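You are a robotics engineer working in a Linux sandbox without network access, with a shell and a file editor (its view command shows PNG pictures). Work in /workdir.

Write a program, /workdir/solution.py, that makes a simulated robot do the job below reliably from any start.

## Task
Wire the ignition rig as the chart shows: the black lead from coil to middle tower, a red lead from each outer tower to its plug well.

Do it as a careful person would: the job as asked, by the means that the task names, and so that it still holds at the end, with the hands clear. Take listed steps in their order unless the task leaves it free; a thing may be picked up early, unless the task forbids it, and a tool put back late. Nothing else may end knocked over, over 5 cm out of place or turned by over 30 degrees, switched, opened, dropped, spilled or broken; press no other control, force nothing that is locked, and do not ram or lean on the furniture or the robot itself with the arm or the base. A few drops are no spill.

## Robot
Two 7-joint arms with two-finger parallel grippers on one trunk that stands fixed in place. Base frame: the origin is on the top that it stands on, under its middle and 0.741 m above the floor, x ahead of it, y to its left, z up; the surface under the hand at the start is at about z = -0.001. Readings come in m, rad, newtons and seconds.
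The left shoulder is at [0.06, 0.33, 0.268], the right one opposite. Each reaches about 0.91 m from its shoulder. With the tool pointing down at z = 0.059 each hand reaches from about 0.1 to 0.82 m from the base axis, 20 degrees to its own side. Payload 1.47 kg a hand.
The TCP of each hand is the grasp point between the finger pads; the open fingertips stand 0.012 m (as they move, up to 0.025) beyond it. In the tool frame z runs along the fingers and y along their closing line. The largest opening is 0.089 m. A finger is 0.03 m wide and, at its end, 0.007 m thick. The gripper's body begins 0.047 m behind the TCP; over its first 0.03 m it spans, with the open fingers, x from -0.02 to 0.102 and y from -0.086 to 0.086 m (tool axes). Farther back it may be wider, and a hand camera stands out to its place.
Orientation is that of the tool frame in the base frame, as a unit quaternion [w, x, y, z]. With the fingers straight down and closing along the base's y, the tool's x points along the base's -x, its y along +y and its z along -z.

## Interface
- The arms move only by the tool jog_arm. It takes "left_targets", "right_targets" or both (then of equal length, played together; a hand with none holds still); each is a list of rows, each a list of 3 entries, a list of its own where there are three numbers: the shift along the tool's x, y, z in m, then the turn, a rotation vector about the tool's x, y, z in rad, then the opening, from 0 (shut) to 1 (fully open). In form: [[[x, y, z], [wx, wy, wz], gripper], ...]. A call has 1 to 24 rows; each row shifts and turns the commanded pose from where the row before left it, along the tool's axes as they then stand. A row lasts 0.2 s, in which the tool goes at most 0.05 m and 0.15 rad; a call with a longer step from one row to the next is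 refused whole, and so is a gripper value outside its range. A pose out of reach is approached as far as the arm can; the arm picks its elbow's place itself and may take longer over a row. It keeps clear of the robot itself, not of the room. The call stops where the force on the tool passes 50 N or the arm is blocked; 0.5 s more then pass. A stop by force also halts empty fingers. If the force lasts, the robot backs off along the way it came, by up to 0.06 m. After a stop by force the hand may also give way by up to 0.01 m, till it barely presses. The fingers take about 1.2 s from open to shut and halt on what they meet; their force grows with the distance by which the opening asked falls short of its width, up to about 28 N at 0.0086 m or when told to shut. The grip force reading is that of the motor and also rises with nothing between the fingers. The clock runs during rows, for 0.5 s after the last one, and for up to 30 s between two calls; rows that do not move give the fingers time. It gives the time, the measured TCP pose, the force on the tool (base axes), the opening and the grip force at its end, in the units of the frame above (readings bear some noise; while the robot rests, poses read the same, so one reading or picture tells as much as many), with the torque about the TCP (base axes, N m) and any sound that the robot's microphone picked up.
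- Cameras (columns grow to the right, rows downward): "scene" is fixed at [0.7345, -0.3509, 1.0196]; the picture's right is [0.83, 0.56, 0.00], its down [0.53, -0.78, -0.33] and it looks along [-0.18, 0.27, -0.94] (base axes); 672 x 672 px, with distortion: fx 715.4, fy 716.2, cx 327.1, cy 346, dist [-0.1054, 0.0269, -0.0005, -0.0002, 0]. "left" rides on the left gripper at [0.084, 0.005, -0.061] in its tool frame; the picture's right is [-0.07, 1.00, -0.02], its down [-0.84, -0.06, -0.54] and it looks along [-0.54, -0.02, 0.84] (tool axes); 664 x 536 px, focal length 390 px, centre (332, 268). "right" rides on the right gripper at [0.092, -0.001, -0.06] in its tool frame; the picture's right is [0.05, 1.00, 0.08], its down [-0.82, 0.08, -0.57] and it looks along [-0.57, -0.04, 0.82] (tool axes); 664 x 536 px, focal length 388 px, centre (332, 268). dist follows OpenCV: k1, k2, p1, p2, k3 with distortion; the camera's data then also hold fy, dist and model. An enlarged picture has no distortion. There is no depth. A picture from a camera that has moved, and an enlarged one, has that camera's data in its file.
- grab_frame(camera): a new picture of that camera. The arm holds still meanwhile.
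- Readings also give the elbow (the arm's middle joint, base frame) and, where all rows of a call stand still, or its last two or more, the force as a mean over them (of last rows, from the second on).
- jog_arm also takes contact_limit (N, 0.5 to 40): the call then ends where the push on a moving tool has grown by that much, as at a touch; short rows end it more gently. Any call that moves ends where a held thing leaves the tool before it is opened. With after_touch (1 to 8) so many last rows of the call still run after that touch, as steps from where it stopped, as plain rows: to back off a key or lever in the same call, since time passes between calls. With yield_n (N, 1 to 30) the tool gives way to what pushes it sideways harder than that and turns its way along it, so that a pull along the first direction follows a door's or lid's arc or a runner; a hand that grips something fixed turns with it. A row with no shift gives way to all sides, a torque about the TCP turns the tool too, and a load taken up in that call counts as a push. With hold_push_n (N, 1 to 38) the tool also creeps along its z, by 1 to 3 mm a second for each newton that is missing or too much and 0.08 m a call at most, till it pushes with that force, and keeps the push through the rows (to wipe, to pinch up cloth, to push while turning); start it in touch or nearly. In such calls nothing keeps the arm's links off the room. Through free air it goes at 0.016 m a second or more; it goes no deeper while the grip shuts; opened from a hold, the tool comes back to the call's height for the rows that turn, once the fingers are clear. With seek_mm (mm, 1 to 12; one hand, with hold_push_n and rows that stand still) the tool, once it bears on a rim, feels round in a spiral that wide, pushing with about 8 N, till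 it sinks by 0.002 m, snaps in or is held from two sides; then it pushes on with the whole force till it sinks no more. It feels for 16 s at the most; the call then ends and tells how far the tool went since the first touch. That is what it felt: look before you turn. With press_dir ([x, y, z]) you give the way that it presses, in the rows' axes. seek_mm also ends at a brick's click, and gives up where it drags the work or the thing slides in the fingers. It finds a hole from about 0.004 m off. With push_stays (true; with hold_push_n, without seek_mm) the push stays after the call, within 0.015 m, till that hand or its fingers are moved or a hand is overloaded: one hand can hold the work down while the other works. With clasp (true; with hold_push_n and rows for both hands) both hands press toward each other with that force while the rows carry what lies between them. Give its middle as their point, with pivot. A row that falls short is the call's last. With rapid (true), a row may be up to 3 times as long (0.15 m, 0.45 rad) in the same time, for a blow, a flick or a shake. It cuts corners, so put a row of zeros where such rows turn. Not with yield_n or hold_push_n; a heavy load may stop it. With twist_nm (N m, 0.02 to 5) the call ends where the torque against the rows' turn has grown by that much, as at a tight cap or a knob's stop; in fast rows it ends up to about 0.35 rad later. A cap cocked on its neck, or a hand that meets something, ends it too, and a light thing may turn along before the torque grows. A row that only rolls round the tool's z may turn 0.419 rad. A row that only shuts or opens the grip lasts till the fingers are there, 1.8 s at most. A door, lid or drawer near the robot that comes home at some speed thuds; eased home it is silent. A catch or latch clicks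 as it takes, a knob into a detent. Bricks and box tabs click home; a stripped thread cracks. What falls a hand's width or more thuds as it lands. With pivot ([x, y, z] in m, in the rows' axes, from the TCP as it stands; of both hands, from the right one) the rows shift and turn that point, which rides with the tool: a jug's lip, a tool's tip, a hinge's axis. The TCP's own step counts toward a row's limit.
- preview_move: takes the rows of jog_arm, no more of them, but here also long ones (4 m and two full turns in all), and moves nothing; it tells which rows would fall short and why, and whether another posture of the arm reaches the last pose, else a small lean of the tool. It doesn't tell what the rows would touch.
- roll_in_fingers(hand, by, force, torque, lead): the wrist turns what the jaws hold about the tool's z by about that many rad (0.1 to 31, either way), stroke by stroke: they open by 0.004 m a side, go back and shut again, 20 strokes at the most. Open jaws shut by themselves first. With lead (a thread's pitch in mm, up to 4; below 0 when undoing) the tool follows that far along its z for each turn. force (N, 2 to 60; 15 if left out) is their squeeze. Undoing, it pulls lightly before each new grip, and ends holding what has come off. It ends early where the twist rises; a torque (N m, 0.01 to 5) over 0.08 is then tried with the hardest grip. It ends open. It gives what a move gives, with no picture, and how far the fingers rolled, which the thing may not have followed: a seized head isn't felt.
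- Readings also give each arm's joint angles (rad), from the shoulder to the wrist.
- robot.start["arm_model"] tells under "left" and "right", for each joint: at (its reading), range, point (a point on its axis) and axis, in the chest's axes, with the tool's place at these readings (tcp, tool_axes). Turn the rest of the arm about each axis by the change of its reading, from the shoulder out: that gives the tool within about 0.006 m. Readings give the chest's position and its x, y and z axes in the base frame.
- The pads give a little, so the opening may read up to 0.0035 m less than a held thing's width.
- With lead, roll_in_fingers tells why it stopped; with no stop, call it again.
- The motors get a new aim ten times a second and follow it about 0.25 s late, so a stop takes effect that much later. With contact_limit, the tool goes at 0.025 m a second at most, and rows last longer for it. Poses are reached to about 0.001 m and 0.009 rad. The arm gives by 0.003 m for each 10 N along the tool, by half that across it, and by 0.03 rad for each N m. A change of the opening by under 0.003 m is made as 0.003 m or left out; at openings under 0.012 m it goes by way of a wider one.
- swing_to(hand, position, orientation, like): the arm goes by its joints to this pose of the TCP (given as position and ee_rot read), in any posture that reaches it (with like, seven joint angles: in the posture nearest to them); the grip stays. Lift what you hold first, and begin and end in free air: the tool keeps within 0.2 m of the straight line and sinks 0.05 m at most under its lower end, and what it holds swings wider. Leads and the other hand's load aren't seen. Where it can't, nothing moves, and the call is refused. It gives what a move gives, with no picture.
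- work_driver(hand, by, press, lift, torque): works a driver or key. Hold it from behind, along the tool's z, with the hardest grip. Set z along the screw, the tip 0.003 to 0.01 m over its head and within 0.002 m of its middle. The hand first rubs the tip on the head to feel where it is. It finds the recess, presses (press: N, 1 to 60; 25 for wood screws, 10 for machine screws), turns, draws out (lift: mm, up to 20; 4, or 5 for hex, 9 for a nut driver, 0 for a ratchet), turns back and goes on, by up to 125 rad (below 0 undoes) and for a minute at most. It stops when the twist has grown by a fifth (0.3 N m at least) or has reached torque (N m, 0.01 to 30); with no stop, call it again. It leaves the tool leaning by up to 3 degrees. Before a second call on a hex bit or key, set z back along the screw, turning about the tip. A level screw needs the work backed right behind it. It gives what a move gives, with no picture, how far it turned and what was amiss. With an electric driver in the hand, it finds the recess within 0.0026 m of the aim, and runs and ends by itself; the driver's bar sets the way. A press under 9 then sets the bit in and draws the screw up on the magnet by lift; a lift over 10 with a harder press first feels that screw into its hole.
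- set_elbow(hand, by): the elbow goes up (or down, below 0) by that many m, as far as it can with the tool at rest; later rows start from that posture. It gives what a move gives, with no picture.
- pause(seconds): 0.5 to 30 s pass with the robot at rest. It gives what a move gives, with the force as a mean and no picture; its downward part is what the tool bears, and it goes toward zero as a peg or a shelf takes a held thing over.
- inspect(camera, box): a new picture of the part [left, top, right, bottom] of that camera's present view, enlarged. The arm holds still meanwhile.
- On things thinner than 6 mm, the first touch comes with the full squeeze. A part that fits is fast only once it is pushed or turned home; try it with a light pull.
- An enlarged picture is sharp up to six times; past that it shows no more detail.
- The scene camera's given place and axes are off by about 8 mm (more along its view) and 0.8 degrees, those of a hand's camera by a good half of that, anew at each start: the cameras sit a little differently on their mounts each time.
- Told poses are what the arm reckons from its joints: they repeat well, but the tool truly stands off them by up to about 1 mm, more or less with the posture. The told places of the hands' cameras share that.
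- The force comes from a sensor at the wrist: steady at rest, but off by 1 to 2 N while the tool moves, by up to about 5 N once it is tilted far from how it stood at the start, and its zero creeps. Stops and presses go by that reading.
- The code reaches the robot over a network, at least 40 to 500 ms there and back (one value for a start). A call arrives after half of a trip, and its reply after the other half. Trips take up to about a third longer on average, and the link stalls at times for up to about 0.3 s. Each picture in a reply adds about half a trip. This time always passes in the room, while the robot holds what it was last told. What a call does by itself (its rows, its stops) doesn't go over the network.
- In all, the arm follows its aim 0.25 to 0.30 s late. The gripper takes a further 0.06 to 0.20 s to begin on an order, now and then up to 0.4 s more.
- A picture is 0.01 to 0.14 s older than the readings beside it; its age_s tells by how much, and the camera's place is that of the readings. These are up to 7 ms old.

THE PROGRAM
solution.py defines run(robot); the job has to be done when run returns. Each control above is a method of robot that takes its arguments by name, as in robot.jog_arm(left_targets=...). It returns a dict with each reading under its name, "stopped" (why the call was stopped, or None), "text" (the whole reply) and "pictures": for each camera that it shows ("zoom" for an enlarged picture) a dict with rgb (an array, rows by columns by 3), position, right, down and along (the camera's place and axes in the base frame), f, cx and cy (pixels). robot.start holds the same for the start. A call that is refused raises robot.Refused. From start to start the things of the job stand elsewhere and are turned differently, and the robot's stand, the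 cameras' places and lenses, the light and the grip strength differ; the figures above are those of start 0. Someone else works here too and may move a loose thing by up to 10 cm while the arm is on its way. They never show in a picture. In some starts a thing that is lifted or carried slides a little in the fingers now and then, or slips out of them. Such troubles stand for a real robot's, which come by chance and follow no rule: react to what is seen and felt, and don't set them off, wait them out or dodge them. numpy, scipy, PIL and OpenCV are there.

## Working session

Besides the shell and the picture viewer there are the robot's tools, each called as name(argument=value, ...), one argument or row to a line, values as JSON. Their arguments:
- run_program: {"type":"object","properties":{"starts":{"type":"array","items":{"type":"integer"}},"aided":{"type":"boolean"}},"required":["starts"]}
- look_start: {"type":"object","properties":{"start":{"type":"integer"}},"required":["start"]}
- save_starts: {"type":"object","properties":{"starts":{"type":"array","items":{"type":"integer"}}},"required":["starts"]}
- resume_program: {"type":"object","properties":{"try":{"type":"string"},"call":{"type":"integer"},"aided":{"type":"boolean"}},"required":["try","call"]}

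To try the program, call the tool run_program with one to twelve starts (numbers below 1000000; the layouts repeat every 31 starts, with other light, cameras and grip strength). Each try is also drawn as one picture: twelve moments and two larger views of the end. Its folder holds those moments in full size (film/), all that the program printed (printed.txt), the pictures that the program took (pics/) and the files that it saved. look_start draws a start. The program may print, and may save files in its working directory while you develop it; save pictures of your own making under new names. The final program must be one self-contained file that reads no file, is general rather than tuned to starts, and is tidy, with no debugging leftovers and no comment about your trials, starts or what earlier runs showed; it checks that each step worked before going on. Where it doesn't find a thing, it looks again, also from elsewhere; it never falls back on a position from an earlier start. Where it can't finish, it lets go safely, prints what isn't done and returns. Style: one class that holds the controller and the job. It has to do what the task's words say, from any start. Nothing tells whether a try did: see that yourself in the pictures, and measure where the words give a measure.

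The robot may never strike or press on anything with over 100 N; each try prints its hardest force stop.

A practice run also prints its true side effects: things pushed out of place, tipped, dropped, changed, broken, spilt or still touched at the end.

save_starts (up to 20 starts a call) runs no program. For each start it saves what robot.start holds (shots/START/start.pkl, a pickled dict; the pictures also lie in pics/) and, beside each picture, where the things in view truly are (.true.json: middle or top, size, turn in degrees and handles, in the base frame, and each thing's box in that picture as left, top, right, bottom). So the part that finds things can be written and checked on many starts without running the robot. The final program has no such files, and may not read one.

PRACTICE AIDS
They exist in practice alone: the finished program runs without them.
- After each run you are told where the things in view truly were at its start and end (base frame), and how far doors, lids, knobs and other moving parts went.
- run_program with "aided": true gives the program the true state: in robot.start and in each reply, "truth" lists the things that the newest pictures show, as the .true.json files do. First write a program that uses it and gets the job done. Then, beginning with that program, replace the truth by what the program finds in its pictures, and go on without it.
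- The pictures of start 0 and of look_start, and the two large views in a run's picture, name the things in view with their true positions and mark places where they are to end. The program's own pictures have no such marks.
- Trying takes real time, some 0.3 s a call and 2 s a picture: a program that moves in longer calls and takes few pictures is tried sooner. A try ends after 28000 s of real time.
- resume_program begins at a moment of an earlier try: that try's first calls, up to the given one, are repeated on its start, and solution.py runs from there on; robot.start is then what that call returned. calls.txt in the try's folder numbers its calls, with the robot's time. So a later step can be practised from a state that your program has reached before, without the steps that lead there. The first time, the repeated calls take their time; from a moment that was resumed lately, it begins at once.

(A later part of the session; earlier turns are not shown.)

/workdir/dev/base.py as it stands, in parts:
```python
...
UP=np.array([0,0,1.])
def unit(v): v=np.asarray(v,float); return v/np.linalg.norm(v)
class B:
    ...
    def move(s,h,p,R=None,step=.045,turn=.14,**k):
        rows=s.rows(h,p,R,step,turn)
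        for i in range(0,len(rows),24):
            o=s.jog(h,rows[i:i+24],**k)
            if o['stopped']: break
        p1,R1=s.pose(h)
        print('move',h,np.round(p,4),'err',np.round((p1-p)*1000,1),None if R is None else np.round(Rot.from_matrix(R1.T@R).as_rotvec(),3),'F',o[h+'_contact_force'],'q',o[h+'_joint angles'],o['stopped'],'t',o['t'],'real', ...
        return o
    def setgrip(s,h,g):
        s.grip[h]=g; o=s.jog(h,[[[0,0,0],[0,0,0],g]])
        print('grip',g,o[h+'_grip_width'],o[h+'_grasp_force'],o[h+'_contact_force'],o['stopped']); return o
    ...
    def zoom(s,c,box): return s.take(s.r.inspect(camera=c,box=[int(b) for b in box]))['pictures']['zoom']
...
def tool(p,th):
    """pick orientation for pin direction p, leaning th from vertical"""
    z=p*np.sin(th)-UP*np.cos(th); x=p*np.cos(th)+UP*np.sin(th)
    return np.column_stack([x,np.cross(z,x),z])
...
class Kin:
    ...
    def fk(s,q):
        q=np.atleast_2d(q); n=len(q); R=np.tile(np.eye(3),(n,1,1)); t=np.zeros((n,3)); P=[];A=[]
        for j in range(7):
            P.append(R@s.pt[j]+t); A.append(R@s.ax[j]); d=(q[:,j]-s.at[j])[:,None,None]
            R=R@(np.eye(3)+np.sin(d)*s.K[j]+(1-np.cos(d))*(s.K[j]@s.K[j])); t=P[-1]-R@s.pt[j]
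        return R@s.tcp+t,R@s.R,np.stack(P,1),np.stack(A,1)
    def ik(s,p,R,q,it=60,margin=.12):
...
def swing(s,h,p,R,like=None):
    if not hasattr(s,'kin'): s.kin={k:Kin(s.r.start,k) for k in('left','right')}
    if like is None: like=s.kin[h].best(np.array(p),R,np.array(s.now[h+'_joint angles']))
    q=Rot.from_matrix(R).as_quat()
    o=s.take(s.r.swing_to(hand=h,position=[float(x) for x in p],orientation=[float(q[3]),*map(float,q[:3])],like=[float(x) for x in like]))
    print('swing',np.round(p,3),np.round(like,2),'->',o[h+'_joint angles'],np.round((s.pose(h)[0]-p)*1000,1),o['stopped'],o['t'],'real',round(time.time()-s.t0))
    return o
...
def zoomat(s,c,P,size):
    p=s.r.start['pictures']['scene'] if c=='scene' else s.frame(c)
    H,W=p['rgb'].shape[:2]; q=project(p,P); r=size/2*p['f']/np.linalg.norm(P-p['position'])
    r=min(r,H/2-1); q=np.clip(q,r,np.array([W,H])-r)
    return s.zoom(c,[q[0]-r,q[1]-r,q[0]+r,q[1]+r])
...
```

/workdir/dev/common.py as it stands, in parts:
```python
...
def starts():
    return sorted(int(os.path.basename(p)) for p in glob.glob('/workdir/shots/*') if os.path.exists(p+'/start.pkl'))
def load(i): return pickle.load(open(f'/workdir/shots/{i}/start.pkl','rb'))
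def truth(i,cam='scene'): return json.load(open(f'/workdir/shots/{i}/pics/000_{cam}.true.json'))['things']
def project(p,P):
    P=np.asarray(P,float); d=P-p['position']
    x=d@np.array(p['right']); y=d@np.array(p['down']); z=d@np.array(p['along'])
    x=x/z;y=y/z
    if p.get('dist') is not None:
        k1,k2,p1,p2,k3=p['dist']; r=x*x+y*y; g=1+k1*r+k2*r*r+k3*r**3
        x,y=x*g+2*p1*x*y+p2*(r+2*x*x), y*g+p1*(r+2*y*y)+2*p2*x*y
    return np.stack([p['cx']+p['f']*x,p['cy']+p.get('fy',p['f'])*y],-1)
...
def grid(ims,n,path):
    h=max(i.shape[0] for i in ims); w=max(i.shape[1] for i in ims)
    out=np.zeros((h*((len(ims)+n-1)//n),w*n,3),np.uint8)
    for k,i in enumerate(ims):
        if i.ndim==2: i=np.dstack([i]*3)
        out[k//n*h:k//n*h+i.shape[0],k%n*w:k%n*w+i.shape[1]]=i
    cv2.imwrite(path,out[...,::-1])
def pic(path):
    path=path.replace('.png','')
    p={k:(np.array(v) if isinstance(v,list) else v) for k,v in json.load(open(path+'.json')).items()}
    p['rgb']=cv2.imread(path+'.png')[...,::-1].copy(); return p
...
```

View /workdir/view/m.png

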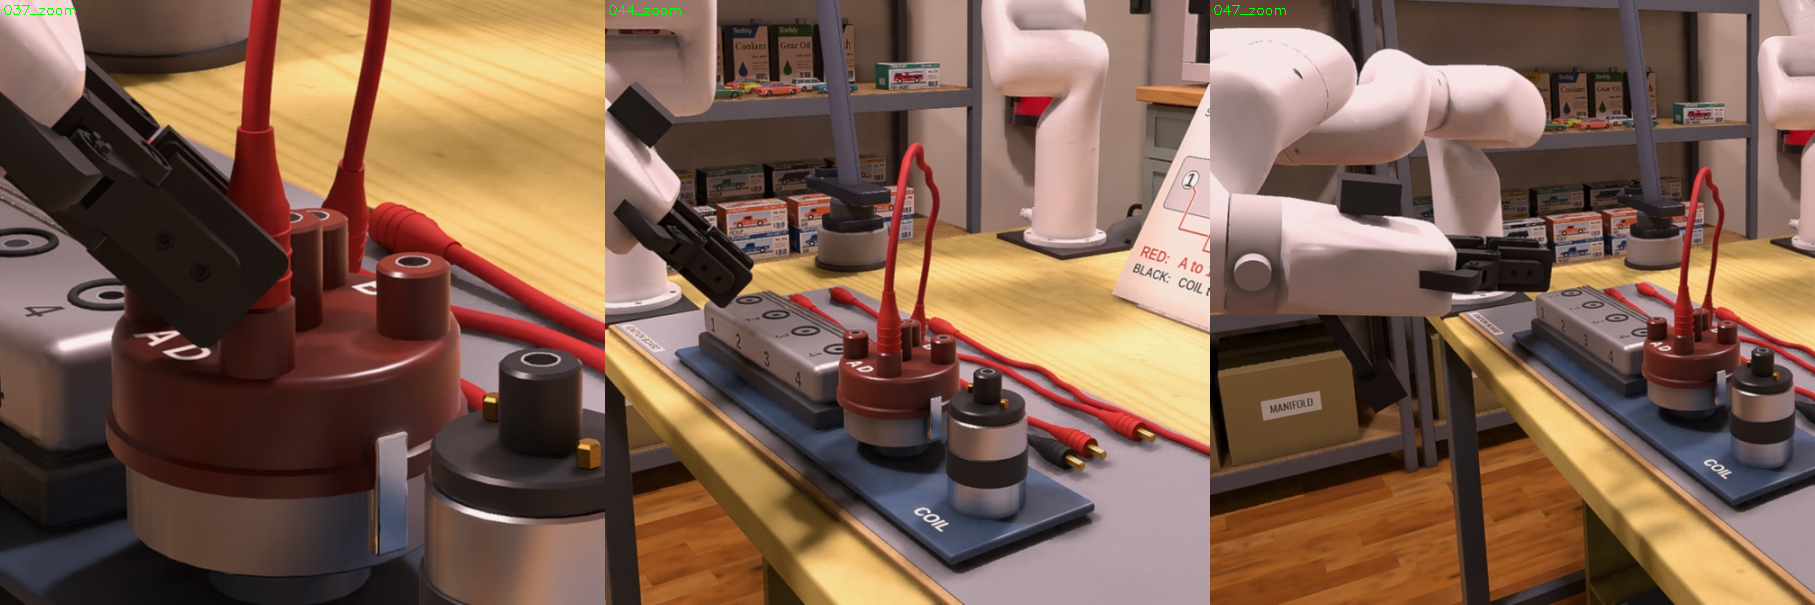

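```bash
cd /workdir/dev; cat > coarse.py <<'EOF'
from common import *
import time
def sample(img,uv,border=0):
    uv=np.asarray(uv,np.float32); return cv2.remap(img,uv[...,0],uv[...,1],cv2.INTER_LINEAR,borderValue=border)
def coarse(pics):
    cell=.005
    xs,ys=np.arange(0,1.1,cell),np.arange(-.8,.8,cell)
    X,Y=np.meshgrid(xs,ys)
    blue=0;red=0
    for p,w in pics:
        rgb=np.log(cv2.GaussianBlur(p['rgb'].astype(np.float32),(0,0),1.2)+8)
        r,g,b=rgb.transpose(2,0,1)
        def lay(m,z):
            P=np.dstack([X,Y,np.full_like(X,z)]); ok=((P-p['position'])@p['along'])>.6*np.linalg.norm(P-p['position'],axis=2)
            return sample(m,project(p,P))*ok*w
        blue=blue+lay(np.clip((b-r-.05)/.5,0,1),.012)
        red=red+lay(np.clip((r-g-np.abs(g-b)-.1)/.4,0,1),.075)
    k=np.arange(-70,71)*cell; a,b=np.meshgrid(k,k)
    d=np.hypot(a,b)
    def contrast(m,i,o): return cv2.filter2D(m,-1,(i/i.sum()-o/o.sum()).astype(np.float32),borderType=cv2.BORDER_CONSTANT)
    cap=contrast(red,d<.044,(d>.055)&(d<.075))
    best=(-1,)
    for yaw in np.radians(np.arange(0,360,2)):
        u=a*np.cos(yaw)+b*np.sin(yaw)+.085; n=-a*np.sin(yaw)+b*np.cos(yaw)
        plate=(abs(u)<.24)&(abs(n)<.062); cover=(abs(u+.1)<.12)&(abs(n)<.035)
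        s=contrast(blue,plate&~cover&(d>.047),(abs(u)<.27)&(abs(n)<.09)&~plate)
        s=np.maximum(s,0)*np.maximum(cap,0); i=np.unravel_index(s.argmax(),s.shape)
        if s[i]>best[0]: best=(s[i],X[i]-.085*np.cos(yaw),Y[i]-.085*np.sin(yaw),np.degrees(yaw))
    return best
def rigtruth(i):
    al=truth(i)+truth(i,'left')+truth(i,'right')
    cl=[x for x in al if x['name']=='coil lead'][0]
    c=np.array(cl['corners']); dd=c[np.argmax(c[:,0])]-c[np.argmin(c[:,0])]
    u=dd/np.linalg.norm(dd); c=np.array(cl['centre'])
    if c[1]>0: u=-u
    n=np.array([-u[1],u[0],0]); return c-n*.096-[0,0,.004],np.degrees(np.arctan2(u[1],u[0]))
if __name__=='__main__':
  for i in starts():
    P=load(i)['pictures']; c,y=rigtruth(i); out=[]
    for pics in ([(P['scene'],1)],[(P[k],1) for k in P]):
        t=time.time(); b=coarse(pics); out.append((round(float(b[0]),2),round((b[1]-c[0])*1000),round((b[2]-c[1])*1000),round((b[3]-y+180)%360-180)))
    print(i,out,round(time.time()-t,2),np.round(c,3),round(y))
EOF
python3 coarse.py
```

```text
0 [(0.29, -5, 6, 0), (1.29, -5, 6, 0)] 0.66 [ 0.565 -0.214  0.007] 6
1 [(0.09, -4, -6, -3), (0.75, 6, -1, -3)] 0.64 [ 0.539 -0.262  0.001] 5
2 [(0.11, -22, -22, 1), (0.62, -2, -2, 1)] 0.63 [0.532 0.211 0.008] 175
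3 [(0.17, 1, 8, -1), (0.97, 6, 3, -1)] 0.62 [0.539 0.286 0.006] 177
5 [(0.21, -6, 18, 0), (0.71, -6, 5, 2)] 0.66 [ 0.526 -0.342  0.005] -4
6 [(0.2, -13, 14, 0), (1.02, -3, 4, 0)] 0.65 [0.523 0.23  0.006] 176
7 [(0.21, -3, -1, 0), (1.06, -3, -1, 0)] 0.65 [ 0.538 -0.291  0.   ] -2
8 [(0.18, -9, -2, 0), (1.71, -4, -2, 0)] 0.64 [ 0.514 -0.211  0.003] 6
9 [(0.29, 6, 2, 1), (1.24, 6, 2, 1)] 0.65 [0.559 0.313 0.002] 179
10 [(0.04, 13, 2, 0), (0.4, 8, -3, 0)] 0.63 [0.547 0.283 0.003] 180
11 [(0.08, 3, -14, 2), (0.83, 3, -4, 2)] 0.6 [ 0.538 -0.212  0.002] 6
12 [(0.25, 10, 14, 0), (0.76, 11, 2, -2)] 0.6 [ 0.526 -0.352  0.008] -8
13 [(0.16, 8, -11, 1), (0.71, 3, -4, 3)] 0.63 [ 0.557 -0.314  0.001] -1
14 [(0.17, -2, 1, 0), (1.46, 3, 1, 0)] 0.65 [ 0.562 -0.274  0.005] 2
15 [(0.26, 6, -12, 1), (0.88, 1, -7, 1)] 0.64 [ 0.574 -0.225  0.006] 7
16 [(0.07, 5, 2, -2), (0.83, 5, 4, 0)] 0.64 [ 0.545 -0.282  0.006] 2
17 [(0.2, -8, -8, 1), (1.49, 2, -8, 1)] 0.65 [0.523 0.245 0.001] 177
18 [(0.09, -10, -11, 0), (0.51, -4, -4, 2)] 0.62 [ 0.555 -0.217  0.007] 6
19 [(0.34, -8, 5, 2), (1.0, -9, 2, 0)] 0.63 [0.568 0.23  0.005] 174
20 [(0.17, -13, 2, 0), (0.59, -8, 2, 0)] 0.65 [0.573 0.308 0.007] -180
21 [(0.24, 10, -4, -1), (0.84, 5, -4, -1)] 0.63 [0.525 0.307 0.   ] -177
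22 [(0.04, 9, -1, 0), (0.55, 4, -1, 0)] 0.63 [0.541 0.332 0.003] -176
23 [(0.21, -8, -1, 1), (0.6, -3, -1, 1)] 0.62 [0.562 0.222 0.008] 173
25 [(0.13, 19, -14, -1), (0.67, 4, -9, -1)] 0.63 [0.571 0.283 0.008] 177
26 [(0.28, 19, -11, 1), (0.63, 14, -6, 1)] 0.6 [ 0.536 -0.285  0.004] 3
27 [(0.04, 193, 209, -100), (0.64, -13, 1, 0)] 0.62 [ 0.543 -0.254  0.002] 6
28 [(0.09, 21, 13, 0), (0.45, 11, 3, 0)] 0.63 [ 0.555 -0.239  0.002] 4
29 [(0.24, 12, 8, 0), (0.56, 7, -7, 0)] 0.61 [0.523 0.254 0.006] 178
30 [(0.16, 1, -7, 0), (1.18, 1, -2, 0)] 0.6 [ 0.549 -0.268  0.001] 0
```

```bash
cd /workdir/dev; cat > emu.py <<'EOF'
from common import *
from base import *
import re
k=Kin(load(1),'right')
for run in ['004','005','006','007','008']:
    qs=[np.array(eval(m)) for m in re.findall(r'(?: q|->) (\[[^\]]*\])',''.join(l for l in open(f'../runs/{run}_start1/printed.txt') if not l.startswith('move left')))]
    for a,b in zip(qs,qs[1:]):
        if np.abs(a-b).max()<.2: continue
        p0,R0,_,_=k.fk(a); p1,R1,P1,_=k.fk(b); w=Rot.from_matrix(R0[0].T@R1[0]).as_rotvec(); q=a
        for t in np.linspace(0,1,21)[1:]:
            q,e=k.ik(p0[0]+(p1[0]-p0[0])*t,R0[0]@Rot.from_rotvec(w*t).as_matrix(),q,4,0)
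        print(run,np.round(b-a,2),'dev',np.round(b-q[0],2),np.round((P1[0,3]-k.fk(q)[2][0,3])*1000))
EOF
python3 emu.py; cd ..; cat dev/base.py > solution.py; cat >> solution.py <<'EOF'
def run(robot):
    b=B(robot); h='right'; p=robot.start['pictures']['scene']
    P=np.array([.55,-.3,.27]); d=p['position']-P; d[2]=0; d=unit(d)
    b.move('left',[.3,.3,.35])
    b.setgrip(h,.27)
    for x in (d,np.cross(UP,d),-d):
        b.swing(h,P,tool(x,0)); b.zoomat('scene',P+UP*.08,.28)
    b.zoomat('scene',P+UP*.15,.7)
EOF
```

```text
004 [ 0.88 -0.45 -0.43 -1.37 -0.26  0.47 -0.29] dev [ 0.02 -0.01 -0.   -0.03 -0.01  0.01 -0.01] [ 0.  7. -3.]
005 [ 1.06 -1.35 -0.73  0.4  -1.11  1.21  0.86] dev [ 0.92 -0.28 -0.78  0.   -1.15  0.63  0.79] [ 210. -204.  -93.]
005 [ 0.05  0.4  -0.46 -0.15 -0.45 -0.33  0.08] dev [-0.07  0.16  0.03 -0.    0.06 -0.17  0.  ] [-23.   1.  47.]
005 [ 0.39  0.15 -0.19 -0.38 -0.18 -0.06  0.04] dev [ 0. -0.  0.  0. -0.  0. -0.] [ 0. -0. -0.]
005 [ 0.27  0.03 -0.1  -0.34 -0.05 -0.03 -0.08] dev [-0.  0. -0. -0.  0. -0.  0.] [-0.  0.  0.]
005 [ 0.26 -0.01 -0.06 -0.38 -0.02 -0.04 -0.13] dev [-0.  0. -0. -0.  0. -0.  0.] [-0.  0.  1.]
005 [ 0.17  0.07  0.    0.12 -0.01  0.08  0.29] dev [-0.    0.01 -0.   -0.    0.01 -0.01  0.  ] [-0.  0.  2.]
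005 [-0.09 -0.1  -0.19  0.15 -0.22 -0.1   0.09] dev [-0.   -0.02  0.01  0.   -0.01  0.01 -0.01] [-0. -1. -4.]
005 [ 0.29 -0.13 -0.08 -0.61 -0.49 -0.31  0.04] dev [ 0.  0. -0. -0.  0. -0.  0.] [0. 0. 1.]
005 [-0.24  0.1  -0.02  0.54 -0.06  0.22  0.21] dev [ 0.    0.01 -0.   -0.    0.   -0.    0.01] [0. 0. 2.]
005 [-0.06  0.08  0.24  0.05  0.23  0.09 -0.1 ] dev [ 0. -0.  0.  0. -0.  0. -0.] [ 0. -0. -1.]
006 [-0.7   0.98  0.58 -1.17  0.1   0.1  -0.04] dev [ 0.    0.   -0.    0.    0.02 -0.   -0.01] [-0.  1. -0.]
006 [ 0.15 -0.1  -0.1   0.21  0.03 -0.09  0.08] dev [ 0.  0. -0.  0.  0. -0. -0.] [-0.  0. -0.]
006 [ 0.05 -0.3   0.    0.23 -0.03  0.06 -0.05] dev [ 0.  0. -0.  0.  0. -0. -0.] [-0.  0. -0.]
006 [ 0.15 -0.46 -0.14  0.52 -0.06 -0.06 -0.06] dev [ 0.  0. -0.  0.  0. -0. -0.] [-0.  0. -0.]
006 [-0.07 -0.14 -0.06  0.13 -0.68 -0.07 -0.77] dev [ 0.  0. -0.  0.  0. -0. -0.] [-0.  0. -0.]
006 [-0.51  0.7  -0.24 -1.   -0.96 -1.35 -1.52] dev [-0.03 -0.03  0.07 -0.   -0.06  0.03  0.01] [-2. -5.  4.]
007 [-0.11 -0.1  -0.04  0.22  0.03  0.02 -0.22] dev [-0.   -0.    0.01  0.   -0.   -0.    0.  ] [-0. -0.  0.]
008 [-0.12  0.07  0.06  0.    0.18  0.08 -0.21] dev [-0.01 -0.    0.01  0.   -0.   -0.    0.  ] [-0. -1.  0.]
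008 [-0.43  1.02  0.28 -1.44  0.26  0.85  0.2 ] dev [-0.    0.    0.01 -0.01 -0.01 -0.    0.  ] [-0. -0. -1.]
008 [-0.03  0.07  0.16 -0.1  -0.1  -0.01 -0.21] dev [-0.02  0.01  0.12 -0.02 -0.11 -0.02  0.02] [ 0.  1. -3.]
```

run_program(
  starts=[1],
  aided=true,
)

```text
start 1: the program ran to its end; ended at 16 s after 9 calls; force stops 0; side effects: none; picture: runs/009_start1/film.png
truly, at the start (base frame, m): coil lead middle [0.531, -0.166, 0.005]; black lead boot middle [0.371, -0.178, 0.009], turned 97.0 degrees; black lead boot middle [0.69, -0.153, 0.009], turned -89.0 degrees; red plug lead middle [0.444, -0.145, 0.005]; red lead boot middle [0.205, -0.165, 0.009], turned -92.0 degrees; red lead boot middle [0.683, -0.126, 0.009], turned -97.0 degrees; red plug lead middle [0.611, -0.105, 0.005]; red lead boot middle [0.372, -0.124, 0.009], turned -105.0 degrees; red lead boot middle [0.851, -0.085, 0.009], turned 112.0 degrees; red plug lead middle [0.44, -0.092, 0.005]; red lead boot middle [0.2, -0.111, 0.009], turned -92.0 degrees; red lead boot middle [0.679, -0.072, 0.009], turned -97.0 degrees; red plug lead middle [0.607, -0.051, 0.005]; red lead boot middle [0.368, -0.07, 0.009], turned -105.0 degrees; red lead boot middle [0.846, -0.032, 0.009], turned 112.0 degrees; ignition rig middle [0.539, -0.261, 0.057], turned 5.0 degrees
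truly, at the end (base frame, m): coil lead middle [0.531, -0.166, 0.005]; black lead boot middle [0.371, -0.178, 0.009], turned 97.0 degrees; black lead boot middle [0.69, -0.153, 0.009], turned -89.0 degrees; red plug lead middle [0.444, -0.145, 0.005]; red lead boot middle [0.205, -0.165, 0.009], turned -92.0 degrees; red lead boot middle [0.683, -0.126, 0.009], turned -97.0 degrees; red plug lead middle [0.611, -0.105, 0.005]; red lead boot middle [0.372, -0.124, 0.009], turned -105.0 degrees; red lead boot middle [0.851, -0.085, 0.009], turned 112.0 degrees; red plug lead middle [0.44, -0.092, 0.005]; red lead boot middle [0.2, -0.111, 0.009], turned -92.0 degrees; red lead boot middle [0.679, -0.072, 0.009], turned -97.0 degrees; red plug lead middle [0.607, -0.051, 0.005]; red lead boot middle [0.368, -0.07, 0.009], turned -105.0 degrees; red lead boot middle [0.846, -0.032, 0.009], turned 112.0 degrees; ignition rig middle [0.539, -0.261, 0.057], turned 5.0 degrees
move left [0.3  0.3  0.35] err [0.3 0.2 1. ] None F [0.0, 0.0, -0.3] q [0.386, -0.815, -0.154, 2.34, -0.113, 1.611, -2.868] None t 3.0 real 3
grip 0.27 0.024 0.1 [0.1, 0.0, -0.3] None
swing [ 0.55 -0.3   0.27] [ 2.13 -0.1  -2.03  1.86 -0.1   1.23  0.53] -> [2.021, -0.141, -1.899, 1.859, -0.14, 1.243, 0.56] [ 0.  -0.8  0.1] None 9.5 real 8
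swing [ 0.55 -0.3   0.27] [ 2.22 -0.09 -2.12  1.86 -0.08  1.23 -1.05] -> [2.152, -0.098, -2.049, 1.864, -0.096, 1.234, -1.044] [-0.1  0.   0. ] None 12.5 real 12
swing [ 0.55 -0.3   0.27] [ 1.89 -0.24 -1.71  1.86 -0.25  1.26 -2.49] -> [1.864, -0.307, -1.653, 1.855, -0.319, 1.274, -2.443] [ 0.1  0.  -0.1] None 15.3 real 15
```

```bash
cd /workdir/dev; cat > handm.py <<'EOF'
from common import *
from base import *
def balls():
    B=[]
    for y in(-1,1):
        B+=[(x,y*.0155,.0215,.004) for x in(-.0115,0,.0115)]
        B+=[(x,y*.019,z,.009) for x in(-.007,.007) for z in(.006,-.008)]
        B+=[(0,y*.024,-.024,.016),(0,y*.044,-.038,.009),(0,y*.06,-.042,.008),(0,y*.054,-.058,.008)]
        B+=[(0,y*.026,-.073,.028),(0,y*.02,-.1,.035),(0,y*.014,-.13,.039)]
    B+=[(0,0,-.07,.026),(-.045,0,-.1,.024),(0,0,-.165,.043),(0,0,-.21,.046),(0,0,-.255,.05),(.065,0,-.105,.016)]
    return np.array(B)
P=np.array([.55,-.3,.27]); p0=load(1)['pictures']['scene']; d=p0['position']-P; d[2]=0; d=unit(d)
rp=load(1)['pictures']['right']; R0=np.diag([-1,1,-1.]); cam=R0@(rp['position']-load(1)['right_position']); al=R0@rp['along']; print(cam,al)
ims=[]
k=Kin(load(1),'right')
for f,x in zip(sorted(glob.glob('../runs/009_start1/pics/*zoom.png')),(d,np.cross(UP,d),-d,-d)):
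    p=pic(f); R=tool(x,0); im=p['rgb'].copy()
    Bs=np.vstack([balls(),[*(cam-al*.012),.024]])
    L=[(P+R@b[:3],b[3]) for b in Bs]
    if len(ims)==3:
        J=k.fk([1.864, -0.307, -1.653, 1.855, -0.319, 1.274, -2.443])[2][0]; L+=[(j,.06) for j in J]
    for Q,r in L:
        q=project(p,Q); cv2.circle(im,tuple(q.astype(int)),int(r*p['f']/((Q-p['position'])@p['along'])),(0,255,0),1)
    ims.append(cv2.resize(im,None,fx=.74,fy=.74,interpolation=cv2.INTER_AREA))
grid(ims,4,'../view/m.png')
EOF
python3 handm.py
```

```text
[ 0.0866 -0.0055 -0.0643] [-0.5082 -0.0686  0.8586]
```

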